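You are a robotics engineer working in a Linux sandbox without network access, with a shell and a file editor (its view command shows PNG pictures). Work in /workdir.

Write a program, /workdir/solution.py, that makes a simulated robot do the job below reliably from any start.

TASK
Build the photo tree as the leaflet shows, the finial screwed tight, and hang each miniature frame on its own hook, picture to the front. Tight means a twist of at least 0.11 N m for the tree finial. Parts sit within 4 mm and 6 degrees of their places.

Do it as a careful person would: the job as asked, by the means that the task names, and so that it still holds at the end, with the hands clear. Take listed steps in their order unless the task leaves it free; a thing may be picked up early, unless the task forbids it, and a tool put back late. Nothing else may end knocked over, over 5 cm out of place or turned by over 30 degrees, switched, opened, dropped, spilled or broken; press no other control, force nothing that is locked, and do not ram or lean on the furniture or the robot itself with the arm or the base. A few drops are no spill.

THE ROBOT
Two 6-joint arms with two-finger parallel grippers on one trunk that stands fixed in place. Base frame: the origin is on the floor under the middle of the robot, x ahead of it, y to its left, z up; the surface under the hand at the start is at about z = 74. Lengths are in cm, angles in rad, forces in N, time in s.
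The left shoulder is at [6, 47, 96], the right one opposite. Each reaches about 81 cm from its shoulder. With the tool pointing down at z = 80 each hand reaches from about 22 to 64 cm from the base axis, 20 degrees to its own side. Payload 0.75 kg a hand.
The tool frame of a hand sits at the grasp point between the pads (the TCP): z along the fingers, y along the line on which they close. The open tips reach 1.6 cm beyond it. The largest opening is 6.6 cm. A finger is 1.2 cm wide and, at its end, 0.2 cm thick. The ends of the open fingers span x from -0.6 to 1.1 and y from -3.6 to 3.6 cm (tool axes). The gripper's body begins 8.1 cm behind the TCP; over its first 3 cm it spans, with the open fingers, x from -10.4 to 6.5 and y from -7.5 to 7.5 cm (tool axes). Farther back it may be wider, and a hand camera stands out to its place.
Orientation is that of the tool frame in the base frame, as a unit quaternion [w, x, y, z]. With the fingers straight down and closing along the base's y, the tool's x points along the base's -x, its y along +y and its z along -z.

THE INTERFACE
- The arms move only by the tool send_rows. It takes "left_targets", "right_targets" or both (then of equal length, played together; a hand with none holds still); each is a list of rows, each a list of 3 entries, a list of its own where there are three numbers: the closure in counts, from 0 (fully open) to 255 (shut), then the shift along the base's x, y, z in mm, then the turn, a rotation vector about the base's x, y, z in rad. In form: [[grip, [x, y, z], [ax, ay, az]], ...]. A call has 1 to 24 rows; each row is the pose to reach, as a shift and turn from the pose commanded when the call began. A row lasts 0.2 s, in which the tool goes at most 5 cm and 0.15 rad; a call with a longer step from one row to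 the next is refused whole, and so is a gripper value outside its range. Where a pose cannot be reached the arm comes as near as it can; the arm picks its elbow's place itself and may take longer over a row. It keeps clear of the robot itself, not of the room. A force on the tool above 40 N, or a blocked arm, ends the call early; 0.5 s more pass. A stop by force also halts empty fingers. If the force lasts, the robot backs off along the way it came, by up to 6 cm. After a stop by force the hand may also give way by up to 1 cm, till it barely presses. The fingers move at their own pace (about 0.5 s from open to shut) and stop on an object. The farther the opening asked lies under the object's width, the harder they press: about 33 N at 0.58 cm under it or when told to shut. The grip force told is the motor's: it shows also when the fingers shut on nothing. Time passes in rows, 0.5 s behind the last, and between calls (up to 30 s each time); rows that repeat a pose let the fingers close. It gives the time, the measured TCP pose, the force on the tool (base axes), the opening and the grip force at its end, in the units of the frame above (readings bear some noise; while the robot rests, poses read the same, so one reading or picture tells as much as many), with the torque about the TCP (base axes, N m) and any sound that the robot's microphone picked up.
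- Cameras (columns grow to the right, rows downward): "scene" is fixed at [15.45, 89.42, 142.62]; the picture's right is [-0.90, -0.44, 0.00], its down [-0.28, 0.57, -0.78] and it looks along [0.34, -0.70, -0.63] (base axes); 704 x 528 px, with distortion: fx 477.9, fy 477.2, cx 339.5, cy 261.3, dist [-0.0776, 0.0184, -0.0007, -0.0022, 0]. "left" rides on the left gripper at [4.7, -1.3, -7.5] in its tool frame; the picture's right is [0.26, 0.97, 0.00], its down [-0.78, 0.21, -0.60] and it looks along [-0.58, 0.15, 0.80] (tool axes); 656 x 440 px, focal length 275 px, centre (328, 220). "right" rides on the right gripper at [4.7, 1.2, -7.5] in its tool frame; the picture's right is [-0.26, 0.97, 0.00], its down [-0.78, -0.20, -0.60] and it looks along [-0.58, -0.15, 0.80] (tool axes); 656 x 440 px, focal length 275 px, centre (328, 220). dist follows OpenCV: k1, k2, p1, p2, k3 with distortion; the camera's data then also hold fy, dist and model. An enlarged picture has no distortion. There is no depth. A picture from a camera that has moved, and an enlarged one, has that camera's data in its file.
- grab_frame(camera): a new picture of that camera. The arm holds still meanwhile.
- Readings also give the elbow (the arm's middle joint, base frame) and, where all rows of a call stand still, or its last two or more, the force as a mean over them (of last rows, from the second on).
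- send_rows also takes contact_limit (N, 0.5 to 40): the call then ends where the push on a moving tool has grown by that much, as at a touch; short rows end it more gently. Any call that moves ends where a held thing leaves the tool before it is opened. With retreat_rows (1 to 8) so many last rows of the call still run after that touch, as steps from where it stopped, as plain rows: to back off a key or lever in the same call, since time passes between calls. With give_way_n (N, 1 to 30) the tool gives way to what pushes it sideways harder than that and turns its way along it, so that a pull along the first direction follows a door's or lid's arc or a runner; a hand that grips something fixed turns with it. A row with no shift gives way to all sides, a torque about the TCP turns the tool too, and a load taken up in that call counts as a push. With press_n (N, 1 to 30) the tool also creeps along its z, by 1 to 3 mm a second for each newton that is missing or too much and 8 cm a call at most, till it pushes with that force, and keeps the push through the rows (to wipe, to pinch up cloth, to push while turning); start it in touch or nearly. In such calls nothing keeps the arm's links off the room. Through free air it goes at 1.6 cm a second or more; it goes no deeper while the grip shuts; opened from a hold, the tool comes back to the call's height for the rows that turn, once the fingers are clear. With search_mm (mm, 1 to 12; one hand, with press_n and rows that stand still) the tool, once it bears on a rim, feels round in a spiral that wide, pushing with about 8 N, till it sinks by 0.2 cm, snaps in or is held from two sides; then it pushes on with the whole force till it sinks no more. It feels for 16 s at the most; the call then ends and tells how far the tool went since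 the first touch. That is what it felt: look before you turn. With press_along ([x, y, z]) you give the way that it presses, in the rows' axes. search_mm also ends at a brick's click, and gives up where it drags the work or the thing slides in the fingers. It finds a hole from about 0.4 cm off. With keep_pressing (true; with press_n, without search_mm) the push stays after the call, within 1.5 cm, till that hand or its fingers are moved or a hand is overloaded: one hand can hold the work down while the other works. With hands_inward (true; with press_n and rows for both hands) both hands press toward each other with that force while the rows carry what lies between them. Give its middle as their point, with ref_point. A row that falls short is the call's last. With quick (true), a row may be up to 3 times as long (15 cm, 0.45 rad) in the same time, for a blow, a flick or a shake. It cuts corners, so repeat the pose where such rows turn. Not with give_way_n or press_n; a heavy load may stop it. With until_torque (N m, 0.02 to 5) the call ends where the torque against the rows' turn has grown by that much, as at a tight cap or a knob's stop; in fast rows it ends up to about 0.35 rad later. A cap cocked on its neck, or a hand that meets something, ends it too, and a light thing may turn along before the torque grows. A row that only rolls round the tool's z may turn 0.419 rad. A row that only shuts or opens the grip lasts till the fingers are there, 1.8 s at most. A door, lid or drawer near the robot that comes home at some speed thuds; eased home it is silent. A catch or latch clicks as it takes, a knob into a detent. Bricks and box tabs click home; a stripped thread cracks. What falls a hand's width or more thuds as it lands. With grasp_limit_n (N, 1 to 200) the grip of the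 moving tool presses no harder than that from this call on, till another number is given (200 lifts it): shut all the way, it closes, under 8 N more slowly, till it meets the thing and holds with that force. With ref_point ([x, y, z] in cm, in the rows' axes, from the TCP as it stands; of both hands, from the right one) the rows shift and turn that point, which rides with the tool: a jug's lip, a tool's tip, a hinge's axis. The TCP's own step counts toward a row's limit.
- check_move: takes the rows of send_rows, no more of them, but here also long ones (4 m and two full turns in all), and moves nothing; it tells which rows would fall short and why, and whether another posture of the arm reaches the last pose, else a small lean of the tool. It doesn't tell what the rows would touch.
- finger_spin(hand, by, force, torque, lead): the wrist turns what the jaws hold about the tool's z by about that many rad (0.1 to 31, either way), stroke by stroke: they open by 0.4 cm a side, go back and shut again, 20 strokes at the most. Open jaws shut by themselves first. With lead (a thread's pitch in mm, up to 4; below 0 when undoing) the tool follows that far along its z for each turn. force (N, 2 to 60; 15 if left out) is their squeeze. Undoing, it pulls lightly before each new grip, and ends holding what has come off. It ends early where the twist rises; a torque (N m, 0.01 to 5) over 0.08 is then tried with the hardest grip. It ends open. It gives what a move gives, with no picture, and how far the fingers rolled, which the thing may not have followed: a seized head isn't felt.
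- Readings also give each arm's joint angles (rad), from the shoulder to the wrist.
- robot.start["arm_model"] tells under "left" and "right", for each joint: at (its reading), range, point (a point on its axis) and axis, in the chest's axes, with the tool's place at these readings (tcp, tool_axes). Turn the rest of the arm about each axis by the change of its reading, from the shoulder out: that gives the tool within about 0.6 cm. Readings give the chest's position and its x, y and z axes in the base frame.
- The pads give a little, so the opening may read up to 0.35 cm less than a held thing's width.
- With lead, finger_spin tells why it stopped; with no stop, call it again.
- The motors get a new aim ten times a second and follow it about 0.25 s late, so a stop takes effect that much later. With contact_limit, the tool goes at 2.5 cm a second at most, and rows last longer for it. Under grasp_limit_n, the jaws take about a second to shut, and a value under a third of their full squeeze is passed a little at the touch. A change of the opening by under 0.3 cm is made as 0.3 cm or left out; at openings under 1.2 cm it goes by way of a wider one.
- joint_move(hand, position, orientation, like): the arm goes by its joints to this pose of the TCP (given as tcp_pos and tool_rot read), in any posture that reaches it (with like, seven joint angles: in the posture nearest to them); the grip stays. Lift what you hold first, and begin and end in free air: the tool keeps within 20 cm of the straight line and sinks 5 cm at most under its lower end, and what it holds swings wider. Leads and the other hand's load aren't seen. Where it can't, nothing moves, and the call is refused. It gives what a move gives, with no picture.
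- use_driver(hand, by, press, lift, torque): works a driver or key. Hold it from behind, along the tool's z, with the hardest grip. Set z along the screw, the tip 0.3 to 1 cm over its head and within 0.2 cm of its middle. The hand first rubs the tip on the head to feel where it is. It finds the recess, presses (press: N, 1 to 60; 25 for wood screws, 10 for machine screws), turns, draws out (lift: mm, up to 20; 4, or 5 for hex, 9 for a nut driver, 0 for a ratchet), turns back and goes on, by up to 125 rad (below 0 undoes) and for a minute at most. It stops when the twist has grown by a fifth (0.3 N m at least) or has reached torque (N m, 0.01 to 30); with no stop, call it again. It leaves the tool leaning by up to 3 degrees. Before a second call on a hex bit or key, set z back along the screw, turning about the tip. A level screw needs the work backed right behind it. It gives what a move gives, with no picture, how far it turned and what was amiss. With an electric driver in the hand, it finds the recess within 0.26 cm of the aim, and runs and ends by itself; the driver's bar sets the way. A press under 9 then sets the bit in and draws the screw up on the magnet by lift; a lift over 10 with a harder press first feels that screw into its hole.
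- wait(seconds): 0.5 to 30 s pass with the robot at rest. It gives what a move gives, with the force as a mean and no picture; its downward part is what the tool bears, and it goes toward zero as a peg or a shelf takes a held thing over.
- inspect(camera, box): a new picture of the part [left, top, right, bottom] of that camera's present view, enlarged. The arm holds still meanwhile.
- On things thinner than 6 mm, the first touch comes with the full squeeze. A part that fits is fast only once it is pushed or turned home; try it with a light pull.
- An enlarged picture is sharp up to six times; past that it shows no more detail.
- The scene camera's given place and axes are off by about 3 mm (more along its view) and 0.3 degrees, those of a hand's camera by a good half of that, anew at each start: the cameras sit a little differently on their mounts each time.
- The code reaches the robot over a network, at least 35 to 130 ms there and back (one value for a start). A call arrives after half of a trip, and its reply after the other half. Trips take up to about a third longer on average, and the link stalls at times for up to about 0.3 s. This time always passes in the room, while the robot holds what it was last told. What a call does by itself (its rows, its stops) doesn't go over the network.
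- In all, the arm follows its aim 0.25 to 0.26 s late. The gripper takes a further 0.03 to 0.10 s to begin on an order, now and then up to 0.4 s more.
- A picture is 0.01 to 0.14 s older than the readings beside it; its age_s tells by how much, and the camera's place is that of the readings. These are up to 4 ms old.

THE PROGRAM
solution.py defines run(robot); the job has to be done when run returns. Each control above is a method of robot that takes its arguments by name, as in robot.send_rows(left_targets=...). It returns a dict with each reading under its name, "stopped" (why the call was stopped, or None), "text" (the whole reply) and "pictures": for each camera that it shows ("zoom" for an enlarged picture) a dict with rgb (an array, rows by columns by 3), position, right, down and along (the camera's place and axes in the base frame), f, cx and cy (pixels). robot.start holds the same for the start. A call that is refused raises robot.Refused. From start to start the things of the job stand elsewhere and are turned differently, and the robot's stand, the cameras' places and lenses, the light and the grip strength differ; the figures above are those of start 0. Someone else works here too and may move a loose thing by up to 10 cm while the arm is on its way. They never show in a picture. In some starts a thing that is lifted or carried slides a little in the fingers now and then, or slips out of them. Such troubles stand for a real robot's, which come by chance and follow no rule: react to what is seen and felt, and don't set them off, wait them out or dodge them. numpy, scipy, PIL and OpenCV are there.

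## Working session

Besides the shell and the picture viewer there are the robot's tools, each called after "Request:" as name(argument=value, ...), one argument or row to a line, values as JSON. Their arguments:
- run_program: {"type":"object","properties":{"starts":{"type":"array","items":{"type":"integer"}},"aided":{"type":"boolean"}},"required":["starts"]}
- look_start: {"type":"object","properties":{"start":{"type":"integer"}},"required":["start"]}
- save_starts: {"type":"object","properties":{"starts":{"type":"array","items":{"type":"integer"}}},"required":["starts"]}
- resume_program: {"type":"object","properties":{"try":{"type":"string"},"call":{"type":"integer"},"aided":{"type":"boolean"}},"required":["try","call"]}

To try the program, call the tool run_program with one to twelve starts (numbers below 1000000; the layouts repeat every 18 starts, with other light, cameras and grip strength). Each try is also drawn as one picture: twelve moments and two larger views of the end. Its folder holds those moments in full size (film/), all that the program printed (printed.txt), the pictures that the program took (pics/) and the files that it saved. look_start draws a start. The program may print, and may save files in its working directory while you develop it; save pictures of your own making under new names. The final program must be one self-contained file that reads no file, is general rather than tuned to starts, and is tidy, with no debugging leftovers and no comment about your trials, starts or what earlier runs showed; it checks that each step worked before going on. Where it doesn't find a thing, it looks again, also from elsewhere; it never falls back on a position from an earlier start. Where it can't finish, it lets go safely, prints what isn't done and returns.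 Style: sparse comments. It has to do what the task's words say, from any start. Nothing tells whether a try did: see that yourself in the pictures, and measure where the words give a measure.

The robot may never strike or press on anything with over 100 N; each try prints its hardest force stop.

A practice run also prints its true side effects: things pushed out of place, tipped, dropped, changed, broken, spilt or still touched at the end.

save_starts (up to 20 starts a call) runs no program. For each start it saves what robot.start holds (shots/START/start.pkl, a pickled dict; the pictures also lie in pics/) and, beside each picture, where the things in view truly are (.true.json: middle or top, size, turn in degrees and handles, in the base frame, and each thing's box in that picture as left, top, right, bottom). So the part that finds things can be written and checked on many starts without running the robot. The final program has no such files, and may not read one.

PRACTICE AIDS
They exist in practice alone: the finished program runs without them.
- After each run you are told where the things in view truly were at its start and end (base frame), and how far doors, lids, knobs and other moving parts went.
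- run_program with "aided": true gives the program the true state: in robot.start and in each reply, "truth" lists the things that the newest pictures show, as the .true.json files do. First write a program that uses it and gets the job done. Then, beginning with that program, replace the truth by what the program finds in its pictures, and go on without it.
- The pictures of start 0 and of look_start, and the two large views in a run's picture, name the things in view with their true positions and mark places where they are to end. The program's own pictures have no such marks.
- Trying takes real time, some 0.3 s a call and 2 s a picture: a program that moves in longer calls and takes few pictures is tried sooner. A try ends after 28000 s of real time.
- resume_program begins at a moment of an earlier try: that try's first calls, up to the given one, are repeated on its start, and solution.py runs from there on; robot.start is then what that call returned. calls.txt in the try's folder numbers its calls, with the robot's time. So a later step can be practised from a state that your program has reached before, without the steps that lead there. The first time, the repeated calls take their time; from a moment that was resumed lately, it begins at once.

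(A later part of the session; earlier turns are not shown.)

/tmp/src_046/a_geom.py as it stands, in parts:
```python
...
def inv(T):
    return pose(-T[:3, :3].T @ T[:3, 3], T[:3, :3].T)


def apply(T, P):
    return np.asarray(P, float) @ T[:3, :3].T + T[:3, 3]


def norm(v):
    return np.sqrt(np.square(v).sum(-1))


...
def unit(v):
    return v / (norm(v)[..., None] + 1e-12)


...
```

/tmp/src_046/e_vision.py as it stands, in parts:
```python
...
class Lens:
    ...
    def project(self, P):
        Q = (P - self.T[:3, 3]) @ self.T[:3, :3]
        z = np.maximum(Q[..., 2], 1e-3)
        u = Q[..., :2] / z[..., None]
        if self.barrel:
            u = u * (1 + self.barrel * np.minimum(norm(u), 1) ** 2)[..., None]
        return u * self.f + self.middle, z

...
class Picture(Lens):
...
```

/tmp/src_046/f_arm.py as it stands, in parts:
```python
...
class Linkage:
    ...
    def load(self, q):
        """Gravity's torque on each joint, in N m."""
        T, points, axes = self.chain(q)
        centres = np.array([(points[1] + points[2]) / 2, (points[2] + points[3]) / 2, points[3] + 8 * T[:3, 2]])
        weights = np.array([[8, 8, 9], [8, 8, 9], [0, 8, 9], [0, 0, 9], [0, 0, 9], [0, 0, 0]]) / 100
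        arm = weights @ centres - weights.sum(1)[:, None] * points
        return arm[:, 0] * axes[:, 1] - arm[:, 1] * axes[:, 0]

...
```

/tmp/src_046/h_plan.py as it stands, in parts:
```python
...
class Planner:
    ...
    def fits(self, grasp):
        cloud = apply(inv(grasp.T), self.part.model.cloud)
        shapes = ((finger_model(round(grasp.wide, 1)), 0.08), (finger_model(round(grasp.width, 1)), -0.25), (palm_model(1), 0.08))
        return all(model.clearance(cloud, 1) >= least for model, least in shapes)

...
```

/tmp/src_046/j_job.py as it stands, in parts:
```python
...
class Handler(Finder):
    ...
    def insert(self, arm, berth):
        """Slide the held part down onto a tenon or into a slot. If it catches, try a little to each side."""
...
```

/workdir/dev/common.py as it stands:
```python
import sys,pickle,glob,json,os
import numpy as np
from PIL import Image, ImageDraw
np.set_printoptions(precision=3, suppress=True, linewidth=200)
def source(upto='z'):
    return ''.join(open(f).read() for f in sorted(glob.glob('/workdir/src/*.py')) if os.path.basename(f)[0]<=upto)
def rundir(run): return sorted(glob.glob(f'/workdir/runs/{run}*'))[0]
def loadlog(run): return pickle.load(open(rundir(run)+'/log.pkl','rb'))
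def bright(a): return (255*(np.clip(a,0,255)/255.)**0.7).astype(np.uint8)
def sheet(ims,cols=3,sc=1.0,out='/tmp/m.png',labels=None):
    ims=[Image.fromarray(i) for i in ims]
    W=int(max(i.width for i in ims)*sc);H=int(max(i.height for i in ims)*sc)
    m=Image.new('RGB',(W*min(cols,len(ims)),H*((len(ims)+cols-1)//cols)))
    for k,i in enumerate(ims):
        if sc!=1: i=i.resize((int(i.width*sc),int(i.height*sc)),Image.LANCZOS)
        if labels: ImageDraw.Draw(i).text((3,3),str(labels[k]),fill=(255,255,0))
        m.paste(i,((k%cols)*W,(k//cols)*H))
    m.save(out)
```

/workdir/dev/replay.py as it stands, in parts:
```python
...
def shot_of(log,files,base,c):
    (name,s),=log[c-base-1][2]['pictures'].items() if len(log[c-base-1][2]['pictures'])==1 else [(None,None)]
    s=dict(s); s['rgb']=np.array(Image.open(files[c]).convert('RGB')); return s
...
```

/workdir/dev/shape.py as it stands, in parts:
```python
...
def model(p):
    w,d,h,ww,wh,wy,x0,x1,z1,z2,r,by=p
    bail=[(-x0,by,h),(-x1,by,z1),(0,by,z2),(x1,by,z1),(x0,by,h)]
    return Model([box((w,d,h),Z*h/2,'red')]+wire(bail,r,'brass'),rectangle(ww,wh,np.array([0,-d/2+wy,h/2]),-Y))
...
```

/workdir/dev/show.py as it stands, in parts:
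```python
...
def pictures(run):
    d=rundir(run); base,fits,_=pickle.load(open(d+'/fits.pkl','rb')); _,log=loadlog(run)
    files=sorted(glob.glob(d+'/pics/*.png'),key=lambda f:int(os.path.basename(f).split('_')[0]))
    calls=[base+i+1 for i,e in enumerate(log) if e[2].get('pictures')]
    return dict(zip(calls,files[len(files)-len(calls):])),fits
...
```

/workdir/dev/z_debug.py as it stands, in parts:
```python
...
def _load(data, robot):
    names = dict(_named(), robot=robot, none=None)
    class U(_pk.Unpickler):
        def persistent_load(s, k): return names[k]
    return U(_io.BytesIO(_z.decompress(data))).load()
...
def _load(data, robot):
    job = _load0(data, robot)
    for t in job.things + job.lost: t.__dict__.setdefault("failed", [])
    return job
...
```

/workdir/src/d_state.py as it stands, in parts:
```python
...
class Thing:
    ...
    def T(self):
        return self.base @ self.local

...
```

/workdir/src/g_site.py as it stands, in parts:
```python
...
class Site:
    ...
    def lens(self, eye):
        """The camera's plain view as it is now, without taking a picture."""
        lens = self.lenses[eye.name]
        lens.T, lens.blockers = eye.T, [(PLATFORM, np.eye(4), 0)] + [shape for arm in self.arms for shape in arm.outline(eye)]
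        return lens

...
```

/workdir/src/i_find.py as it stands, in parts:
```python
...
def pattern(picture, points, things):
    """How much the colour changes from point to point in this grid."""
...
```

Request:
run_program(
  starts=[76,59,60,61,62,63,65,84,86,73],
)

```text
start 76: the program ran to its end; ended at 1230 s after 864 calls; force stops 0; side effects: none; picture: runs/047_start76/film.png
truly, at the start (base frame, cm): plain trunk piece middle [49.7, 17.4, 79.1], turned -96.0 degrees; long branch middle [41.1, 36.9, 77.5], turned -6.0 degrees; plain trunk piece middle [42.8, 18.1, 79.1], turned -96.0 degrees; middle branch middle [44.5, 30.6, 77.5], turned -6.0 degrees; threaded trunk piece middle [35.8, 18.8, 78.8], turned -96.0 degrees; short branch middle [48.4, 24.2, 77.5], turned -6.0 degrees; title plate middle [33.6, -40.5, 76.0], turned -86.0 degrees; red miniature frame middle [42.1, -39.9, 78.6], turned -86.0 degrees; blue miniature frame middle [50.0, -31.0, 78.6], turned -86.0 degrees; green miniature frame middle [42.7, -48.2, 78.6], turned -86.0 degrees; yellow miniature frame middle [50.6, -39.3, 78.6], turned -86.0 degrees; white miniature frame middle [51.2, -47.6, 78.6], turned -86.0 degrees; purple miniature frame middle [41.5, -31.6, 78.6], turned -86.0 degrees; tree finial middle [27.7, 21.8, 76.1], turned 52.0 degrees; tree foot middle [45.0, -8.0, 75.8], turned -90.0 degrees; miniature board middle [41.1, -40.0, 74.8], turned -86.0 degrees
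truly, at the end (base frame, cm): plain trunk piece middle [35.6, 6.0, 80.5], turned -71.0 degrees; long branch middle [34.8, 5.7, 84.0], turned -71.0 degrees; plain trunk piece middle [35.6, 6.0, 88.0], turned -68.0 degrees; middle branch middle [34.8, 5.7, 91.5], turned -72.0 degrees; threaded trunk piece middle [35.6, 5.9, 95.2], turned -69.0 degrees; short branch middle [34.7, 5.7, 99.0], turned -71.0 degrees; title plate middle [31.7, 4.6, 76.6], turned -71.0 degrees; red miniature frame middle [30.0, 18.8, 81.5], turned -71.0 degrees; blue miniature frame middle [39.1, -7.7, 81.5], turned -71.0 degrees; green miniature frame middle [31.4, 14.6, 89.0], turned -71.0 degrees; yellow miniature frame middle [37.5, -3.4, 89.0], turned -72.0 degrees; white miniature frame middle [32.9, 10.3, 96.5], turned -71.0 degrees; purple miniature frame middle [35.9, 0.8, 96.5], turned -72.0 degrees; tree finial middle [35.6, 5.9, 100.0], turned -58.0 degrees; branch board middle [40.2, 27.9, 75.4], turned -95.0 degrees; miniature board middle [41.3, -39.9, 74.8], turned -86.0 degrees
calls 864 wall 1679 cpu 153

start 59: the program ran to its end; ended at 1692 s after 1233 calls; force stops 0; side effects: none; picture: runs/047_start59/film.png
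truly, at the start (base frame, cm): plain trunk piece middle [56.4, 27.0, 79.1], turned -85.0 degrees; long branch middle [44.4, 44.7, 77.5], turned 5.0 degrees; plain trunk piece middle [49.4, 26.4, 79.1], turned -85.0 degrees; middle branch middle [48.9, 39.0, 77.5], turned 5.0 degrees; threaded trunk piece middle [42.4, 25.8, 78.8], turned -85.0 degrees; short branch middle [65.3, 15.6, 75.7], turned 45.0 degrees; title plate middle [39.2, -31.8, 76.0], turned -92.0 degrees; red miniature frame middle [47.7, -32.2, 78.6], turned -92.0 degrees; blue miniature frame middle [56.5, -24.2, 78.6], turned -92.0 degrees; green miniature frame middle [47.3, -40.5, 78.6], turned -92.0 degrees; yellow miniature frame middle [56.2, -32.5, 78.6], turned -92.0 degrees; white miniature frame middle [55.8, -40.8, 78.6], turned -92.0 degrees; purple miniature frame middle [48.0, -23.9, 78.6], turned -92.0 degrees; tree finial middle [43.1, 33.4, 76.1], turned 168.0 degrees; tree foot middle [50.0, 2.0, 75.8], turned -90.0 degrees; miniature board middle [46.7, -32.1, 74.8], turned -92.0 degrees
truly, at the end (base frame, cm): plain trunk piece middle [37.9, 7.8, 80.5], turned -69.0 degrees; long branch middle [37.1, 7.5, 84.0], turned -72.0 degrees; plain trunk piece middle [37.9, 7.8, 88.0], turned -67.0 degrees; middle branch middle [37.1, 7.5, 91.5], turned -70.0 degrees; threaded trunk piece middle [37.9, 7.8, 95.2], turned -69.0 degrees; short branch middle [37.0, 7.5, 99.0], turned -71.0 degrees; title plate middle [34.0, 6.4, 76.6], turned -70.0 degrees; red miniature frame middle [31.7, 20.5, 81.5], turned -71.0 degrees; blue miniature frame middle [40.8, -6.0, 81.5], turned -72.0 degrees; green miniature frame middle [33.6, 16.3, 89.0], turned -70.0 degrees; yellow miniature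 frame middle [39.8, -1.6, 89.0], turned -73.0 degrees; white miniature frame middle [35.0, 12.0, 96.5], turned -71.0 degrees; purple miniature frame middle [38.1, 2.5, 96.5], turned -71.0 degrees; tree finial middle [37.9, 7.8, 100.0], turned 166.0 degrees; branch board middle [45.1, 35.7, 75.4], turned -85.0 degrees; tree foot middle [37.9, 7.8, 75.8], turned -70.0 degrees
TROUBLE 169 ['lower trunk'] Stopped('stopped in row 8 (left hand): the held thing left the tool; t 
calls 1233 wall 2306 cpu 258

start 60: the program ran to its end; ended at 1561 s after 1078 calls; force stops 0; side effects: none; picture: runs/047_start60/film.png
truly, at the start (base frame, cm): plain trunk piece middle [62.6, 17.3, 79.1], turned -94.0 degrees; long branch middle [53.5, 36.6, 77.5], turned -4.0 degrees; plain trunk piece middle [55.6, 17.8, 79.1], turned -94.0 degrees; middle branch middle [57.0, 30.3, 77.5], turned -4.0 degrees; threaded trunk piece middle [48.6, 18.3, 78.8], turned -94.0 degrees; short branch middle [68.7, 11.5, 75.7], turned 97.0 degrees; title plate middle [42.7, -35.6, 76.0], turned -87.0 degrees; red miniature frame middle [51.2, -35.2, 78.6], turned -87.0 degrees; blue miniature frame middle [59.3, -26.5, 78.6], turned -87.0 degrees; green miniature frame middle [51.6, -43.5, 78.6], turned -87.0 degrees; yellow miniature frame middle [59.7, -34.8, 78.6], turned -87.0 degrees; white miniature frame middle [60.0, -43.1, 78.6], turned -87.0 degrees; purple miniature frame middle [50.8, -26.9, 78.6], turned -87.0 degrees; tree finial middle [39.8, 19.7, 76.1], turned 14.0 degrees; miniature board middle [50.2, -35.3, 74.8], turned -87.0 degrees; tree foot middle [55.0, -3.0, 75.8], turned -90.0 degrees
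truly, at the end (base frame, cm): plain trunk piece middle [35.9, 6.9, 80.5], turned -72.0 degrees; long branch middle [35.0, 6.6, 84.0], turned -73.0 degrees; plain trunk piece middle [35.9, 6.9, 88.0], turned -68.0 degrees; middle branch middle [35.1, 6.6, 91.5], turned -71.0 degrees; threaded trunk piece middle [35.9, 6.9, 95.2], turned -65.0 degrees; short branch middle [35.0, 6.6, 99.0], turned -69.0 degrees; title plate middle [31.9, 5.6, 76.6], turned -71.0 degrees; red miniature frame middle [30.7, 19.9, 81.5], turned -73.0 degrees; blue miniature frame middle [38.9, -6.8, 81.5], turned -73.0 degrees; green miniature frame middle [31.5, 15.4, 89.0], turned -71.0 degrees; yellow miniature frame middle [37.9, -2.4, 89.0], turned -71.0 degrees; white miniature frame middle [32.9, 11.1, 96.5], turned -69.0 degrees; purple miniature frame middle [36.5, 1.8, 96.5], turned -68.0 degrees; tree finial middle [35.9, 6.9, 100.0], turned -156.0 degrees; miniature board middle [50.2, -35.3, 74.8], turned -87.0 degrees; tree foot middle [35.9, 6.9, 75.8], turned -71.0 degrees
TROUBLE 118 [] Stopped('stopped in row 20 (right hand): the held thing left the tool; 
TROUBLE 143 [] Trouble('the foot has moved') 
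TROUBLE 239 ['lower trunk'] Trouble('the long has moved') 
calls 1078 wall 2017 cpu 220

start 61: the program ran to its end; ended at 1654 s after 1134 calls; force stops 0; side effects: none; picture: runs/047_start61/film.png
truly, at the start (base frame, cm): plain trunk piece middle [56.6, 27.5, 79.1], turned -84.0 degrees; long branch middle [45.3, 52.2, 75.0], turned 178.0 degrees; plain trunk piece middle [49.6, 26.8, 79.1], turned -84.0 degrees; middle branch middle [48.9, 39.4, 77.5], turned 6.0 degrees; threaded trunk piece middle [42.7, 26.1, 78.8], turned -84.0 degrees; short branch middle [61.1, 33.3, 76.3], turned 174.0 degrees; title plate middle [37.6, -29.5, 76.0], turned -93.0 degrees; red miniature frame middle [46.0, -29.9, 78.6], turned -93.0 degrees; blue miniature frame middle [55.0, -22.1, 78.6], turned -93.0 degrees; green miniature frame middle [45.6, -38.2, 78.6], turned -93.0 degrees; yellow miniature frame middle [54.5, -30.3, 78.6], turned -93.0 degrees; white miniature frame middle [54.1, -38.6, 78.6], turned -93.0 degrees; purple miniature frame middle [46.5, -21.6, 78.6], turned -93.0 degrees; tree finial middle [36.7, 24.3, 76.1], turned 51.0 degrees; miniature board middle [45.0, -29.8, 74.8], turned -93.0 degrees; tree foot middle [50.0, 2.0, 75.8], turned -90.0 degrees
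truly, at the end (base frame, cm): plain trunk piece middle [38.0, 8.3, 80.5], turned -70.0 degrees; long branch middle [37.2, 8.0, 84.0], turned -72.0 degrees; plain trunk piece middle [38.1, 8.3, 88.0], turned -68.0 degrees; middle branch middle [37.2, 8.0, 91.5], turned -70.0 degrees; threaded trunk piece middle [38.1, 8.3, 95.2], turned -68.0 degrees; short branch middle [37.2, 8.0, 99.0], turned -71.0 degrees; title plate middle [34.1, 7.0, 76.6], turned -71.0 degrees; red miniature frame middle [32.6, 21.3, 81.5], turned -72.0 degrees; blue miniature frame middle [41.2, -5.4, 81.5], turned -72.0 degrees; green miniature frame middle [33.5, 16.8, 89.0], turned -70.0 degrees; yellow miniature frame middle [40.1, -1.0, 89.0], turned -70.0 degrees; white miniature frame middle [35.2, 12.6, 96.5], turned -70.0 degrees; purple miniature frame middle [38.4, 3.2, 96.5], turned 110.0 degrees; tree finial middle [38.1, 8.3, 100.0], turned 120.0 degrees; branch board middle [45.1, 35.9, 75.4], turned -85.0 degrees; miniature board middle [44.9, -30.0, 74.8], turned -92.0 degrees
TROUBLE 508 ['plate'] Stopped('stopped in row 6 (left hand): the held thing left the tool; t 
TROUBLE 531 ['plate'] finial 
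TROUBLE 551 ['plate'] finial 
calls 1134 wall 2200 cpu 298

start 62: the program ran to its end; ended at 1227 s after 918 calls; force stops 0; side effects: none; picture: runs/047_start62/film.png
truly, at the start (base frame, cm): plain trunk piece middle [53.7, 27.2, 79.1], turned -84.0 degrees; long branch middle [41.2, 44.6, 77.5], turned 6.0 degrees; plain trunk piece middle [46.7, 26.5, 79.1], turned -84.0 degrees; middle branch middle [45.9, 39.1, 77.5], turned 6.0 degrees; threaded trunk piece middle [39.8, 25.7, 78.8], turned -84.0 degrees; short branch middle [62.5, 24.2, 75.7], turned 39.0 degrees; title plate middle [33.9, -22.7, 76.0], turned -101.0 degrees; red miniature frame middle [42.3, -24.3, 78.6], turned -101.0 degrees; blue miniature frame middle [52.1, -17.6, 78.6], turned -101.0 degrees; green miniature frame middle [40.8, -32.4, 78.6], turned -101.0 degrees; yellow miniature frame middle [50.6, -25.8, 78.6], turned -101.0 degrees; white miniature frame middle [49.1, -34.0, 78.6], turned -101.0 degrees; purple miniature frame middle [43.8, -16.1, 78.6], turned -101.0 degrees; tree finial middle [33.7, 33.9, 76.1], turned -176.0 degrees; tree foot middle [45.0, 7.0, 75.8], turned -90.0 degrees; miniature board middle [41.3, -24.1, 74.8], turned -101.0 degrees
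truly, at the end (base frame, cm): plain trunk piece middle [37.3, 8.0, 80.5], turned -70.0 degrees; long branch middle [36.5, 7.6, 84.0], turned -70.0 degrees; plain trunk piece middle [37.3, 8.0, 88.0], turned -66.0 degrees; middle branch middle [36.5, 7.6, 91.5], turned -70.0 degrees; threaded trunk piece middle [37.3, 7.9, 95.2], turned -66.0 degrees; short branch middle [36.5, 7.6, 99.0], turned -70.0 degrees; title plate middle [33.4, 6.6, 76.6], turned -71.0 degrees; red miniature frame middle [31.4, 20.7, 81.5], turned -70.0 degrees; blue miniature frame middle [40.9, -5.6, 81.5], turned -70.0 degrees; green miniature frame middle [32.7, 16.4, 89.0], turned -70.0 degrees; yellow miniature frame middle [39.4, -1.4, 89.0], turned -70.0 degrees; white miniature frame middle [34.3, 12.2, 96.5], turned -70.0 degrees; purple miniature frame middle [37.8, 2.8, 96.5], turned -70.0 degrees; tree finial middle [37.3, 7.9, 100.0], turned 52.0 degrees; branch board middle [42.2, 35.6, 75.4], turned -84.0 degrees; miniature board middle [41.4, -24.0, 74.8], turned -100.0 degrees
TROUBLE 106 ['foot'] Stopped('stopped in row 7 (left hand): the held thing left the tool; t 
calls 918 wall 1826 cpu 209

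start 63: the program ran to its end; ended at 1321 s after 929 calls; force stops 0; side effects: none; picture: runs/047_start63/film.png
truly, at the start (base frame, cm): plain trunk piece middle [54.8, 20.2, 79.1], turned -101.0 degrees; long branch middle [48.1, 40.5, 77.5], turned -11.0 degrees; plain trunk piece middle [47.9, 21.6, 79.1], turned -101.0 degrees; middle branch middle [50.9, 33.9, 77.5], turned -11.0 degrees; threaded trunk piece middle [41.1, 23.0, 78.8], turned -101.0 degrees; short branch middle [54.1, 27.1, 77.5], turned -11.0 degrees; title plate middle [36.7, -30.9, 76.0], turned -101.0 degrees; red miniature frame middle [45.0, -32.6, 78.6], turned -101.0 degrees; blue miniature frame middle [54.9, -26.1, 78.6], turned -101.0 degrees; green miniature frame middle [43.4, -40.7, 78.6], turned -101.0 degrees; yellow miniature frame middle [53.3, -34.2, 78.6], turned -101.0 degrees; white miniature frame middle [51.7, -42.4, 78.6], turned -101.0 degrees; purple miniature frame middle [46.6, -24.4, 78.6], turned -101.0 degrees; tree finial middle [34.5, 24.9, 76.1], turned 93.0 degrees; miniature board middle [44.0, -32.4, 74.8], turned -101.0 degrees; tree foot middle [50.0, -3.0, 75.8], turned -90.0 degrees
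truly, at the end (base frame, cm): plain trunk piece middle [38.3, 8.0, 80.5], turned -71.0 degrees; long branch middle [37.4, 7.8, 84.0], turned -71.0 degrees; plain trunk piece middle [38.3, 8.0, 88.0], turned -68.0 degrees; middle branch middle [37.5, 7.7, 91.5], turned -70.0 degrees; threaded trunk piece middle [38.3, 8.0, 95.2], turned -68.0 degrees; short branch middle [37.4, 7.7, 99.0], turned -70.0 degrees; title plate middle [34.3, 6.7, 76.6], turned -71.0 degrees; red miniature frame middle [32.7, 20.9, 81.5], turned -71.0 degrees; blue miniature frame middle [41.6, -5.6, 81.5], turned -71.0 degrees; green miniature frame middle [33.7, 16.4, 89.0], turned -70.0 degrees; yellow miniature frame middle [40.4, -1.3, 89.0], turned -70.0 degrees; white miniature frame middle [35.3, 12.2, 96.5], turned -70.0 degrees; purple miniature frame middle [38.5, 2.8, 96.5], turned -71.0 degrees; tree finial middle [38.3, 8.0, 100.0], turned -107.0 degrees; miniature board middle [43.9, -32.7, 74.8], turned -101.0 degrees; branch board middle [46.2, 31.6, 75.4], turned -101.0 degrees
TROUBLE 103 [] Stopped('stopped in row 2 (right hand): the held thing left the tool;  
calls 929 wall 1908 cpu 212

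start 65: the program ran to its end; ended at 1307 s after 945 calls; force stops 0; side effects: none; picture: runs/047_start65/film.png
truly, at the start (base frame, cm): plain trunk piece middle [54.9, 20.9, 79.1], turned -93.0 degrees; long branch middle [45.3, 40.0, 77.5], turned -3.0 degrees; plain trunk piece middle [47.9, 21.2, 79.1], turned -93.0 degrees; middle branch middle [49.0, 33.8, 77.5], turned -3.0 degrees; threaded trunk piece middle [40.9, 21.6, 78.8], turned -93.0 degrees; short branch middle [61.4, 20.2, 75.7], turned -78.0 degrees; title plate middle [37.8, -32.5, 76.0], turned -96.0 degrees; red miniature frame middle [46.2, -33.3, 78.6], turned -96.0 degrees; blue miniature frame middle [55.5, -26.0, 78.6], turned -96.0 degrees; green miniature frame middle [45.4, -41.6, 78.6], turned -96.0 degrees; yellow miniature frame middle [54.7, -34.2, 78.6], turned -96.0 degrees; white miniature frame middle [53.9, -42.5, 78.6], turned -96.0 degrees; purple miniature frame middle [47.1, -25.1, 78.6], turned -96.0 degrees; tree finial middle [50.9, 15.3, 75.5], turned -173.0 degrees; miniature board middle [45.2, -33.2, 74.8], turned -96.0 degrees; tree foot middle [50.0, -3.0, 75.8], turned -90.0 degrees
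truly, at the end (base frame, cm): plain trunk piece middle [37.8, 8.8, 88.0], turned -69.0 degrees; long branch middle [37.0, 8.5, 84.0], turned -71.0 degrees; plain trunk piece middle [37.9, 8.8, 80.5], turned -69.0 degrees; middle branch middle [37.0, 8.5, 91.5], turned -71.0 degrees; threaded trunk piece middle [37.8, 8.8, 95.2], turned -67.0 degrees; short branch middle [37.0, 8.5, 99.0], turned -71.0 degrees; title plate middle [33.9, 7.5, 76.6], turned -70.0 degrees; red miniature frame middle [32.0, 21.6, 81.5], turned -71.0 degrees; blue miniature frame middle [41.2, -4.8, 81.5], turned -71.0 degrees; green miniature frame middle [33.5, 17.4, 89.0], turned -71.0 degrees; yellow miniature frame middle [39.8, -0.6, 89.0], turned -71.0 degrees; white miniature frame middle [35.0, 13.1, 96.5], turned -72.0 degrees; purple miniature frame middle [38.2, 3.6, 96.5], turned -72.0 degrees; tree finial middle [37.8, 8.8, 100.0], turned -18.0 degrees; branch board middle [44.9, 30.9, 75.4], turned -93.0 degrees; miniature board middle [45.4, -33.4, 74.8], turned -96.0 degrees
TROUBLE 197 ['long'] Stopped('stopped in row 8 (left hand): the held thing left the tool; t 
calls 945 wall 1872 cpu 200

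start 84: the program ran to its end; ended at 1886 s after 1414 calls; force stops 0; side effects: none; picture: runs/047_start84/film.png
truly, at the start (base frame, cm): plain trunk piece middle [64.5, 28.4, 79.1], turned -89.0 degrees; long branch middle [40.0, 25.9, 76.3], turned -83.0 degrees; plain trunk piece middle [57.5, 28.3, 79.1], turned -89.0 degrees; middle branch middle [57.7, 40.9, 77.5], turned 1.0 degrees; threaded trunk piece middle [50.5, 28.1, 78.8], turned -89.0 degrees; short branch middle [71.4, 28.5, 75.7], turned -64.0 degrees; title plate middle [48.9, -27.1, 76.0], turned -92.0 degrees; red miniature frame middle [57.4, -27.4, 78.6], turned -92.0 degrees; blue miniature frame middle [66.3, -19.5, 78.6], turned -92.0 degrees; green miniature frame middle [57.1, -35.7, 78.6], turned -92.0 degrees; yellow miniature frame middle [65.9, -27.8, 78.6], turned -92.0 degrees; white miniature frame middle [65.6, -36.1, 78.6], turned -92.0 degrees; purple miniature frame middle [57.8, -19.1, 78.6], turned -92.0 degrees; tree finial middle [46.5, 33.6, 76.1], turned -36.0 degrees
truly, at the end (base frame, cm): plain trunk piece middle [40.9, 10.0, 88.0], turned -65.0 degrees; long branch middle [40.0, 9.6, 84.0], turned -68.0 degrees; plain trunk piece middle [40.9, 9.9, 80.5], turned -65.0 degrees; middle branch middle [40.0, 9.6, 91.5], turned -64.0 degrees; threaded trunk piece middle [40.8, 9.9, 95.2], turned -61.0 degrees; short branch middle [40.0, 9.5, 99.0], turned -63.0 degrees; title plate middle [37.0, 8.2, 76.6], turned -65.0 degrees; red miniature frame middle [34.1, 22.3, 81.5], turned -67.0 degrees; blue miniature frame middle [44.9, -3.5, 81.5], turned -67.0 degrees; green miniature frame middle [35.4, 17.9, 89.0], turned -63.0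 degrees; yellow miniature frame middle [43.6, 0.7, 89.0], turned -66.0 degrees; white miniature frame middle [37.3, 13.8, 96.5], turned -63.0 degrees; purple miniature frame middle [41.8, 4.8, 96.5], turned -64.0 degrees; tree finial middle [40.8, 9.9, 100.0], turned -83.0 degrees
TROUBLE 130 [] Stopped('stopped in row 24 (left hand): the held thing left the tool;  
calls 1414 wall 2439 cpu 262

start 86: the program ran to its end; ended at 1286 s after 943 calls; force stops 0; side effects: none; picture: runs/047_start86/film.png
truly, at the start (base frame, cm): plain trunk piece middle [65.2, 16.2, 79.1], turned -101.0 degrees; long branch middle [58.4, 36.4, 77.5], turned -11.0 degrees; plain trunk piece middle [58.3, 17.5, 79.1], turned -101.0 degrees; middle branch middle [61.2, 29.8, 77.5], turned -11.0 degrees; threaded trunk piece middle [51.4, 18.8, 78.8], turned -101.0 degrees; short branch middle [64.5, 23.0, 77.5], turned -11.0 degrees; title plate middle [47.9, -38.0, 76.0], turned -91.0 degrees; red miniature frame middle [56.4, -38.1, 78.6], turned -91.0 degrees; blue miniature frame middle [65.0, -29.9, 78.6], turned -91.0 degrees; green miniature frame middle [56.3, -46.4, 78.6], turned -91.0 degrees; yellow miniature frame middle [64.9, -38.2, 78.6], turned -91.0 degrees; white miniature frame middle [64.8, -46.5, 78.6], turned -91.0 degrees; purple miniature frame middle [56.5, -29.8, 78.6], turned -91.0 degrees; tree finial middle [48.6, 24.9, 76.1], turned -147.0 degrees; miniature board middle [55.4, -38.1, 74.8], turned -91.0 degrees; tree foot middle [60.0, -3.0, 75.8], turned -90.0 degrees
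truly, at the end (base frame, cm): plain trunk piece middle [41.5, 8.9, 80.5], turned -66.0 degrees; long branch middle [40.7, 8.5, 84.0], turned -67.0 degrees; plain trunk piece middle [41.5, 8.9, 88.0], turned -64.0 degrees; middle branch middle [40.7, 8.5, 91.5], turned -66.0 degrees; threaded trunk piece middle [41.5, 8.8, 95.2], turned -61.0 degrees; short branch middle [40.7, 8.4, 99.0], turned -64.0 degrees; title plate middle [37.7, 7.0, 76.6], turned -63.0 degrees; red miniature frame middle [35.0, 21.3, 81.5], turned -68.0 degrees; blue miniature frame middle [45.9, -4.5, 81.5], turned -67.0 degrees; green miniature frame middle [36.5, 17.0, 89.0], turned -66.0 degrees; yellow miniature frame middle [44.2, -0.4, 89.0], turned -66.0 degrees; white miniature frame middle [38.2, 12.8, 96.5], turned -64.0 degrees; purple miniature frame middle [42.5, 3.8, 96.5], turned -64.0 degrees; tree finial middle [41.5, 8.8, 100.0], turned 151.0 degrees; tree foot middle [41.5, 8.9, 75.8], turned -64.0 degrees
calls 943 wall 1640 cpu 148

start 73: the program ran to its end; ended at 1305 s after 935 calls; force stops 0; side effects: none; picture: runs/047_start73/film.png
truly, at the start (base frame, cm): plain trunk piece middle [51.2, 30.7, 79.1], turned -95.0 degrees; long branch middle [44.5, 53.9, 76.3], turned 160.0 degrees; plain trunk piece middle [44.2, 31.3, 79.1], turned -95.0 degrees; middle branch middle [45.8, 43.8, 77.5], turned -5.0 degrees; threaded trunk piece middle [37.3, 31.9, 78.8], turned -95.0 degrees; short branch middle [49.5, 19.1, 75.7], turned -167.0 degrees; title plate middle [33.6, -25.5, 76.0], turned -95.0 degrees; red miniature frame middle [42.1, -26.2, 78.6], turned -95.0 degrees; blue miniature frame middle [51.3, -18.7, 78.6],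 turned -95.0 degrees; green miniature frame middle [41.4, -34.5, 78.6], turned -95.0 degrees; yellow miniature frame middle [50.6, -27.0, 78.6], turned -95.0 degrees; white miniature frame middle [49.8, -35.3, 78.6], turned -95.0 degrees; purple miniature frame middle [42.8, -18.0, 78.6], turned -95.0 degrees; tree finial middle [33.2, 39.6, 76.1], turned -61.0 degrees; tree foot middle [45.0, 7.0, 75.8], turned -90.0 degrees; miniature board middle [41.1, -26.1, 74.8], turned -95.0 degrees
truly, at the end (base frame, cm): plain trunk piece middle [37.6, 7.7, 80.5], turned -71.0 degrees; long branch middle [36.8, 7.4, 84.0], turned -70.0 degrees; plain trunk piece middle [37.6, 7.6, 88.0], turned -71.0 degrees; middle branch middle [36.8, 7.4, 91.5], turned -73.0 degrees; threaded trunk piece middle [37.6, 7.6, 95.2], turned -69.0 degrees; short branch middle [36.7, 7.4, 99.0], turned -72.0 degrees; title plate middle [33.6, 6.2, 76.6], turned -70.0 degrees; red miniature frame middle [31.7, 20.4, 81.5], turned -70.0 degrees; blue miniature frame middle [41.1, -5.9, 81.5], turned -70.0 degrees; green miniature frame middle [33.4, 16.2, 89.0], turned -70.0 degrees; yellow miniature frame middle [39.4, -1.7, 89.0], turned -75.0 degrees; white miniature frame middle [34.9, 12.0, 96.5], turned -72.0 degrees; purple miniature frame middle [37.7, 2.4, 96.5], turned -73.0 degrees; tree finial middle [37.6, 7.6, 100.0], turned -172.0 degrees; branch board middle [41.5, 41.0, 75.4], turned -95.0 degrees; miniature board middle [41.3, -26.0, 74.8], turned -95.0 degrees
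calls 935 wall 1940 cpu 220
```

```bash
cd /workdir && ls runs/047_start61 && grep -n -i "purple\|face\|FINAL\|TROUBLE\|RELOC\|SNAP" runs/047_start61/notes.txt | cut -c1-220 | tail -70
```

```text
calls.txt
film
film.png
fits.pkl
log.pkl
notes.txt
pics
printed.txt
solution.py
24:[49] candidate purple [ 66.8 -35.2  75.9] 0.49 scene
25:[49] candidate purple [ 64.5 -19.8  76.7] 0.38 scene
26:[49] candidate purple [ 67.8 -20.   75.7] 0.37 scene
27:[52] candidate purple [ 37.3 -30.3  74. ] 0.35 right
28:[52] candidate purple [ 53.1 -38.6  74.9] 0.33 right
29:[52] candidate purple [ 44.8 -38.6  74.5] 0.33 right
30:[54] candidate purple [ 47.4 -21.7  74.5] 0.76 right
32:[56] pinned purple [ 46.5 -21.8  78.4] 87 0 [0.83]
33:[56] face purple [-0.1   0.23  0.97] [0.06]
71:[123] SNAP foot
117:[143] SNAP lower trunk
123:[159] SNAP lower trunk in hand
142:[197] SNAP long
148:[213] SNAP long in hand
163:[244] SNAP upper trunk
169:[260] SNAP upper trunk in hand
191:[305] SNAP middle
197:[320] SNAP middle in hand
211:[345] SNAP threaded trunk
217:[360] SNAP threaded trunk in hand
230:[386] SNAP short
236:[400] SNAP short in hand
252:[434] SNAP plate
258:[451] SNAP plate in hand
278:[485] SNAP finial
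284:[508] TROUBLE Stopped('stopped in row 6 (left hand): the held thing left the tool; the commanded pose is now the measured one')  moved:977 < send:984 < drive:1023 < line:1035 < take:1962
285:[508] SNAP trouble
289:[518] RELOCATE finial
293:[520] SNAP finial
295:[531] TROUBLE Missing(<<run_path>.Thing object at 0x7f03a3b0f280>) finial shove:2205 < bring:2136 < mount:2439 < work:2501 < build:2525
296:[531] SNAP trouble
300:[537] RELOCATE finial
304:[542] SNAP finial
306:[551] TROUBLE Missing(<<run_path>.Thing object at 0x7f03a3b0f280>) finial shove:2205 < bring:2136 < mount:2439 < work:2501 < build:2525
307:[551] SNAP trouble
311:[556] RELOCATE finial
318:[565] SNAP finial
324:[580] SNAP finial in hand
336:[608] SNAP finial in hand
348:[646] SNAP finial in hand
373:[700] SNAP on stud
396:[852] SNAP tight
401:[866] SNAP red
407:[882] SNAP red in hand
422:[927] SNAP red in hand
430:[945] SNAP blue
436:[961] SNAP blue in hand
444:[978] SNAP green
450:[994] SNAP green in hand
458:[1014] SNAP yellow
464:[1030] SNAP yellow in hand
472:[1047] SNAP white
478:[1062] SNAP white in hand
486:[1082] SNAP purple
487:[1082] plan purple right goal [ 1.    0.    0.    0.    0.59 -0.81] 13.1
488:[1088] confirm purple 0.70 [-1.  -0.6 -0.2]
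489:[1092] confirm purple 0.68 [-0.   0.  -0.1]
490:[1097] gripped purple 5.09 5.2 [-0.  -0.9  1.3 -0.3 -0.2 -0. ]
491:[1100] in hand purple 0.68 [-0.  -0.1 -1.  -0.8 -0.7 -0.6]
492:[1101] face purple [ 0.13 -0.18  0.97] [0.04]
493:[1101] SNAP purple in hand
494:[1101] plan purple right goal [ 1.    0.   -0.02 -0.02  0.59 -0.8 ] 5.6
500:[1122] left purple 0.74 [-0.  -0.7  0.2 -0.3  0.1  0.8]
504:[1134] SNAP inspected
505:[1134] FINAL [-0.02  0.06] [-1.28  0.42 -0.11] [[2.0, -1.0], [0.0, -0.0], [-2.0, -0.0], [-0.0, -1.0], [-0.0, 1.0], [-1.0, 0.0]] 15
```

```bash
cd /workdir && sed -n 286,420p src/j_job.py
```

```text
        super().__init__(robot)
        self.surveyed, self.site, self.done, self.touch_ups = False, None, [], 0

    def plan(self, part, goals, stops, patience=3):
        """Plan straight to a goal, or else by way of other hooks or places on the table, which are kept in `stops`."""
        holder = next((arm for arm in self.arms if arm.held is part), None)
        start = None if holder else self.berth_of(part)
        planner = Planner(self, part, holder)
        found = planner.plan(start, goals)
        for enough in (8, 14, np.inf, np.inf)[:patience + 1]:
            if not found or found[-1] > enough:
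                stops += self.spare_hooks(part) if enough == 8 and part.kind == "frame" else self.free_spots(part) if patience else []
                found = planner.plan(start, goals, stops, 4)
        return found

    def bring(self, part, goals):
        """Get the part into a hand that can put it at one of the goals. Returns that arm and goal."""
        stops = []
        for arm in self.arms:
            if arm.held is not part:
                self.put_by(arm.held)
        for _ in range(10):
            found = self.plan(part, goals, stops)
            if not found:
                if part.parent not in self.arms and not part.berth:
                    self.shove(part)
                raise Trouble(f"no way to handle the {part.name}")
            arm, grasp, berth, cost = found
            note("plan", part.name, arm.name, "goal" if berth in goals else (berth.kind, np.round(berth.T[:3, 3], 1)), np.round(grasp.T[:3, 1:3].T.ravel(), 2), f"{cost:.1f}")  #D
            if arm.held is not part:
                self.take(arm, part, grasp, self.berth_of(part))
                snap(self, part.name + " in hand")  #D
            elif berth in goals:
                return arm, berth
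            else:
                self.set_down(arm, berth)
        raise Trouble(f"the {part.name} does not get to its place")

    def put_by(self, part, avoid=()):
        """Move a part, if one is given, to a free place on the table."""
        if part:
            self.set_down(*self.bring(part, self.free_spots(part, avoid)))

    def berth_of(self, part):
        if part.berth:
            return Berth(part.berth.kind, part.parent, part.local, part.berth.shifts, pivot=part.pivot)
        return Berth("table", self.table, inv(self.table.T) @ part.T, [Z * 3.0])

    def free_spots(self, part, avoid=(), count=80):
        """Places on the table for the part, within reach, clear of other things and of the foot at the poses to avoid."""
        room, spots, model = Room(self, self.left, [part]), [], part.model
        rests = [(rest_on(model, turn(X, tilt)), 0.5 + 2 * (part.kind in ("frame", "plate"))) for tilt in STEADY[part.kind]]
        if self.tree() and part.kind == "frame":
            avoid = [self.foot.T @ shift(x=x) for x in (-10, 0, 10)]
        if part.parent in self.arms and not part.parent.grasp.firm:
            rests.append((rest_on(model, facing(0, 20) @ pose(R=part.local), 0.3), 20))
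        for i in range(30 * count):
            rest, cost = rests[len(spots) % len(rests) if i % 3 else 0]
            seat = shift(*RANDOM.uniform((-50, 6), (50, 36))) @ turn(Z, RANDOM.uniform(0, 360)) @ rest
            T, points = self.table.T @ seat, apply(seat, model.points)
            if (len(spots) < count and min(norm((T[:3, 3] - arm.shoulder)[:2]) for arm in self.arms) < 64 and points[:, 1].min() > 2
                    and LEAFLET.clearance(points, 2) >= 2 and room.to_things(model, T, 2.5) >= 2.5 and not in_way(model, T, avoid, 4)):
                spots.append(Berth("table", self.table, seat, [Z * 3.0], cost))
        return spots

    def shove(self, part):
        """Push a part that no grasp fits toward a free place, with the shut fingers."""
        spots = np.array([spot.T[:3, 3] for spot in self.free_spots(part, count=150)])
        cloud, centre, shut = apply(part.T, part.model.cloud), apply(part.T, part.model.centre), finger_model(0.0)
        turns = np.array([facing(yaw, pitch) @ turn(Z, roll) @ pose(-PINCH)
                          for yaw, pitch, roll in grid(range(0, 360, 20), range(5, 70, 15), (0, 90, 180))])
        turns[:, 2, 3] = cloud[:, 2].min() + min(np.ptp(cloud[:, 2]) / 3, 0.4) - (turns[:, 2, :3] @ shut.points.T).min(1)
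        rooms, options = Planner(self, part).rooms, []
        for way in around(Z, X, 20):
            if min(rooms[self.left].to_things(part.model, pose(way * d + Z * 0.6) @ part.T, 1) for d in (1, 2, 3, 4)) > 0:
                behind = ((cloud - centre) @ way)[abs((cloud - centre) @ cross(Z, way)) < 0.8].min() - 1.3
                paths = np.stack([pose(centre * (1, 1, 0) + way * (behind + d)) @ turns @ shift(z=-back)
                                  for d, back in ((0, 3), (0, 0), (2, 0), (4, 0), (6, 0), (6, 3))], 1)
                left = norm((spots - centre - 5 * way)[:, :2]).min()
                for arm in self.arms if left < max(norm((spots - centre)[:, :2]).min(), 4) else ():
                    costs = arm.strain(paths).max(1)[:, 0] + left - 2 * paths[:, 1, 2, 2] ** 2
                    options += [(cost, arm, path) for cost, path in zip(costs, paths) if cost < np.inf]
        for _, arm, path in sorted(options, key=lambda option: option[0]):
            if (all(shut.clearance(apply(inv(T), cloud), 1) > 0.3 for T in path[:2])
                    and all(rooms[arm].freedom(q, 0, 0.5) > 0.06 for q in arm.angles(path)[:, 0])):
                note("shove", part.name, arm.name, np.round(path[4, :3, 3] - path[1, :3, 3], 1), np.round(path[1, :3, 2], 2))  #D
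                self.park(self.other(arm))
                self.travel(arm, path[0], path, 0.01)
                before = part.T
                self.watch(arm, outline_of(part), [part])
                path = pose(part.T[:3, 3] - before[:3, 3]) @ path
                arm.settle(path[1], 0.12, tries=3, touching=True)
                arm.line(path[4], 0.5, touching=True)
                arm.line(path[5])
                raise Missing(part)

    def hooks(self):
        return [hook(self.parts[name], side) for name, side in HOOKS.values()]

    def spare_hooks(self, part):
        return [berth for berth in self.hooks() if not self.obstacles(part, berth)]

    def obstacles(self, frame, berth):
        """The parts that stand or hang where this frame would have to pass to get onto the hook."""
        sweep, tree = np.vstack([apply(T, frame.model.cloud) for T in (berth.T, *berth.way)]), self.tree()
        parts = [t for t in self.things if t.name in ORDER and t is not frame and (t.kind == "frame" or t not in tree)]
        return [t for t in parts if t.model.clearance(apply(inv(t.T), sweep), 2) < (0.1 if t in tree else 1.2)]

    def goals_for(self, name):
        parts = self.parts
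        if name in HOOKS:
            return [hook(parts[HOOKS[name][0]], HOOKS[name][1])]
        if name == "plate":
            return [peg(self.foot, shift(0, SLOT_Y, FOOT_TOP - SLOT_DEPTH), SLOT_DEPTH)]
        if name == "finial":
            return [stud(parts["threaded trunk"])]
        owner, height, depth = STACK[name]
        square = 90 * round((yaw_of(self.foot.T) - yaw_of(parts[owner].T)) / 90)
        turns = (0, 90, 180, 270) if parts[name].kind == "trunk" else (0,)
        return [peg(parts[owner], shift(z=height) @ turn(Z, square + a), depth, 3 * (a > 0)) for a in turns]

    def rehearse(self, site, bound):
        """What the job would cost with the foot at this site. The steps that are most often cramped come first."""
        kept, whole = [(t, t.parent, t.local) for t in self.things], 0
        for name in ("finial", "plate", "threaded trunk", "long", *HOOKS):
            self.foot.local = site
            for earlier in ORDER[:ORDER.index(name)]:
                goal = self.goals_for(earlier)[0]
                self.parts[earlier].parent, self.parts[earlier].local = goal.owner, goal.seat
            part, goals = self.parts[name], self.goals_for(name)
            found = self.plan(part, goals, [], 0) if part.kind in ("frame", "plate") else Planner(self, part).plan(goals[0], goals[:1])
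            whole += found[-1] * (1.5 if name == "plate" else 0.5) if found else 15 if name in HOOKS else 60
            whole += 8 * len(self.obstacles(part, goals[0])) if name in HOOKS else 0
            if name == "finial":
                whole += min(1.5 * self.spinner(goals[0].T)[0], 100)
```

```bash
cd /workdir && sed -n 1,40p runs/047_start61/notes.txt | cut -c1-220; cat dev/show.py; C=3 S=0.7 python3 dev/show.py 047_start61 7 8 9 10 56 1101
```

```text
[7] candidate branch board [44.3 35.3 74. ] 0.89 scene
[8] rests ['0:0.89', '0:0.89'] 1
[8] align [0. 0.]
[8] stock [0.86 0.84 0.88] [('low', 1), ('upp', 0), ('thr', 2)]
[8] pinned branch board [44.7 35.5 74.9] -85 0 [0.6]
[9] candidate frame board [ 44.9 -29.8  74. ] 0.66 scene
[10] rests ['0:0.66', '0:0.66'] 1
[10] align [0. 0.]
[10] stock [0.81 0.67 0.76 0.78 0.72 0.3  0.3 ] [('red', 1), ('blu', 3), ('gre', 2), ('yel', 4), ('whi', 5)]
[10] pinned frame board [ 44.7 -30.   74.8] -93 0 [0.71]
[14] locks [0.77]
[16] calibrated {'red': '0.73', 'blue': '0.73', 'green': '0.68', 'yellow': '0.79', 'white': '0.79', 'frame ': '0.82'} [  6.   0.   1. -26.  20. -11.]
[19] locks [0.74]
[21] calibrated {'red': '0.73', 'blue': '0.66', 'green': '0.71', 'white': '0.83', 'frame ': '0.72'} [  5.  -0.   1. -25.  19. -13.]
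[27] locks [0.74]
[29] calibrated {'lower ': '0.77', 'upper ': '0.73', 'thread': '0.82', 'branch': '0.71'} [  6. -17.  20.  -5. -37.  33.]
[32] locks [0.78]
[34] calibrated {'lower ': '0.82', 'upper ': '0.82', 'branch': '0.76'} [  7. -16.  19.  -6. -38.  34.]
[37] stock [0.89 0.86 0.89] [('low', 1), ('upp', 0), ('thr', 2)]
[40] candidate foot [49.9  1.7 74. ] 0.73 scene
[44] rests ['0:0.64', '0:0.64'] 2
[44] pinned foot [50.   1.8 75.8] -90 0 [0.87, 0.68]
[46] edge [25.    1.78] [50.06  1.79]
[49] candidate purple [ 66.8 -35.2  75.9] 0.49 scene
[49] candidate purple [ 64.5 -19.8  76.7] 0.38 scene
[49] candidate purple [ 67.8 -20.   75.7] 0.37 scene
[52] candidate purple [ 37.3 -30.3  74. ] 0.35 right
[52] candidate purple [ 53.1 -38.6  74.9] 0.33 right
[52] candidate purple [ 44.8 -38.6  74.5] 0.33 right
[54] candidate purple [ 47.4 -21.7  74.5] 0.76 right
[56] rests ['1:0.87', '92:0.36', '93:0.35', '91:0.72', '90:0.68', '1:0.85', '0:0.87b', '0:0.35b', '0:0.33b'] 1
[56] pinned purple [ 46.5 -21.8  78.4] 87 0 [0.83]
[56] face purple [-0.1   0.23  0.97] [0.06]
[59] candidate long [45.2 50.  75.2] 0.93 scene
[63] rests ['52:0.70', '61:0.88', '76:0.68', '143:0.43', '60:0.89'] 2
[63] pinned long [45.4 52.2 75. ] 177 61 [0.89, 0.86]
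[66] candidate middle [50.6 42.5 74.1] 0.87 scene
[70] rests ['1:0.84', '3:0.68', '98:0.42', '178:0.55', '1:0.83', '0:0.89b', '0:0.78b'] 2
[70] pinned middle [49.  39.4 77.5] 5 0 [0.88, 0.86]
[73] candidate short [76.3 27.7 74.8] 0.62 scene
# show.py RUN calls... : pictures of these calls with the fitted edges (env C columns, S scale, R=1 raw)
import sys; sys.path.insert(0,'/workdir/dev')
from common import *
import cv2
def numbers(args):
    out=[]
    for a in args: out+=list(range(int(a.split('-')[0]),int(a.split('-')[-1])+1))
    return out
def pictures(run):
    d=rundir(run); base,fits,_=pickle.load(open(d+'/fits.pkl','rb')); _,log=loadlog(run)
    files=sorted(glob.glob(d+'/pics/*.png'),key=lambda f:int(os.path.basename(f).split('_')[0]))
    calls=[base+i+1 for i,e in enumerate(log) if e[2].get('pictures')]
    return dict(zip(calls,files[len(files)-len(calls):])),fits
if __name__=='__main__':
    files,fits=pictures(sys.argv[1]); ims=[]
    for c in numbers(sys.argv[2:]):
        if c not in files: continue
        rgb=np.array(Image.open(files[c]).convert('RGB'))
        im=np.ascontiguousarray((255*(rgb/max(np.percentile(rgb,99.5),60)).clip(0,1)**0.7).astype(np.uint8)); text=str(c)
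        if c in fits and not os.environ.get('R'):
            for name,u,m in fits[c][2]:
                text+=f' {name[:3]}{float(m.mean()):.2f}'
                for v,k in zip(np.round(u).astype(int),m): cv2.circle(im,(int(v[0]),int(v[1])),1,(0,255,0) if k>0.4 else (255,0,255),-1)
        cv2.putText(im,text,(3,14),0,0.45,(255,255,0),1); ims.append(im)
    sheet(ims,cols=int(os.environ.get('C',2)),sc=float(os.environ.get('S',1)))
```

View /tmp/m.png

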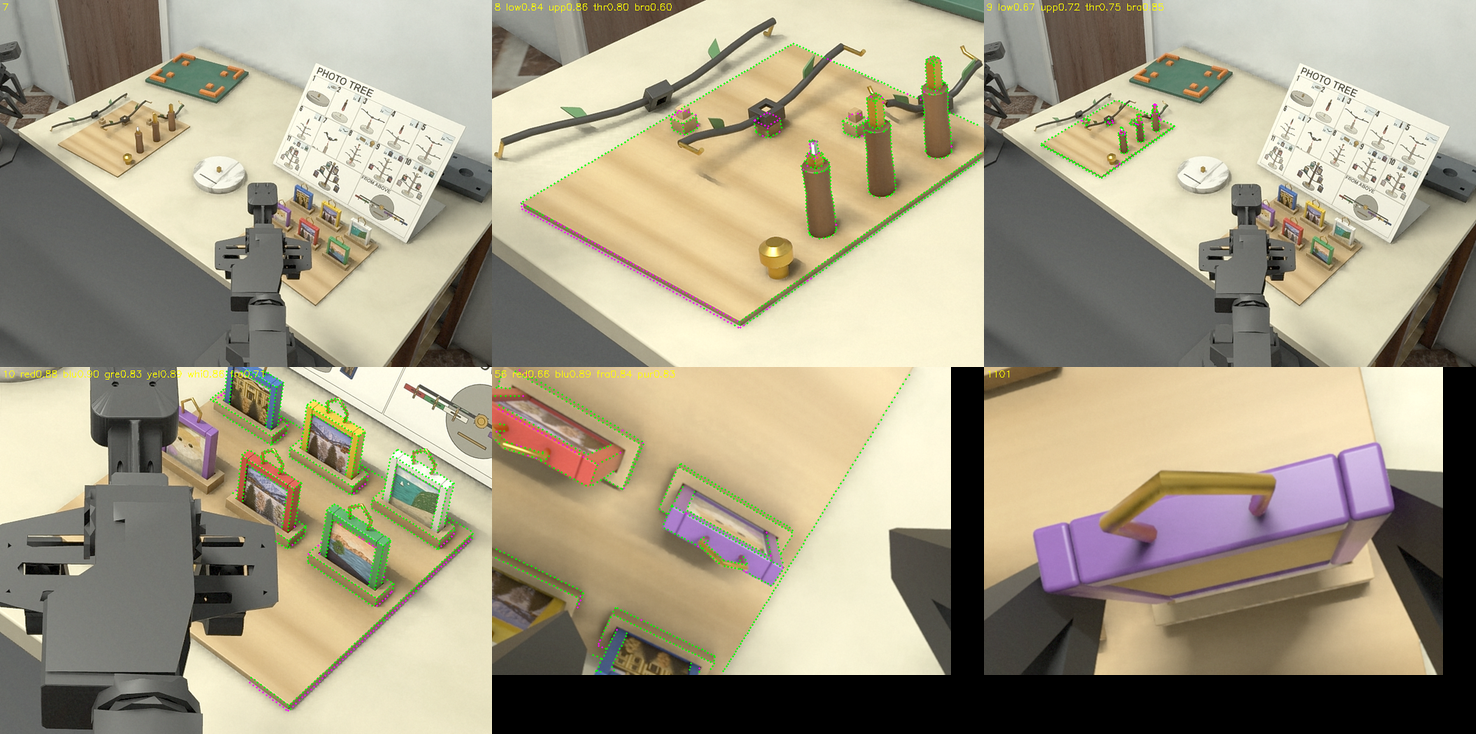

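```bash
cd /workdir && cat > /tmp/faces.py <<'E'
import sys,types,time; sys.path.insert(0,'/workdir/dev')
from replay import *
rows=[]; tiles=[]
for d in sorted(glob.glob('/workdir/runs/04[67]_*')):
    run=os.path.basename(d); _,log=loadlog(run); files,fits=pictures(run); snaps=pickle.load(open(d+'/fits.pkl','rb'))[2]
    for c,data in snaps.items():
        if c not in files: continue
        job=_load(data,types.SimpleNamespace()); k=log[c-1][1]
        eye={'scene':job.scene,'left':job.left.camera,'right':job.right.camera}[k['camera']]
        pic=Picture(shot_of(log,files,0,c),eye,job.lens(eye).blockers)
        for part in job.things:
            if part.kind!='frame' or (run=='047_start61' and part.name=='purple'): continue
            e=apply(inv(part.T),eye.T[:3,3])-part.model.centre; dist=norm(e); e=unit(e); side=np.sign(e[1])
            if abs(e[1])<0.25: continue
            pts=np.stack(np.meshgrid(np.arange(-1.5,1.6,0.2),[side*0.2],np.arange(1.1,4.8,0.2)),-1)[0]
            W=apply(part.T,pts); b=pattern(pic,W,[t for t in job.things if t is not part])
            if np.isfinite(b):
                rows.append((side,abs(e[1]),pic.f/dist,b,eye.name=='scene',run,c,part.name))
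                tiles.append(cv2.remap(pic.rgb,pic.project(apply(part.T,np.stack(np.meshgrid(np.linspace(-2,2,60),[side*0.2],np.linspace(5.2,0.6,70)),-1)[0].swapaxes(0,1)))[0].astype(np.float32),None,cv2.INTER_LINEAR))
pickle.dump((rows,tiles),open('/tmp/faces.pkl','wb'))
A=np.array([r[:5] for r in rows],float)
for side in(-1,1):
  for sc in(0,1):
    for lo,hi in((.25,.4),(.4,.55),(.55,1.01)):
        m=(A[:,0]==side)&(A[:,4]==sc)&(A[:,1]>=lo)&(A[:,1]<hi)
        if m.any(): print('front' if side<0 else 'back','scene' if sc else 'hand',lo,m.sum(),np.round(np.percentile(A[m,3],[0,2,10,50,90,98,100]),3).tolist(),'px/cm',np.round(np.percentile(A[m,2],[0,50,100])))
E
python3 /tmp/faces.py
```

```text
Traceback (most recent call last):
  File "/tmp/faces.py", line 8, in <module>
    job=_load(data,types.SimpleNamespace()); k=log[c-1][1]
        ^^^^^
NameError: name '_load' is not defined. Did you mean: 'float'?
```

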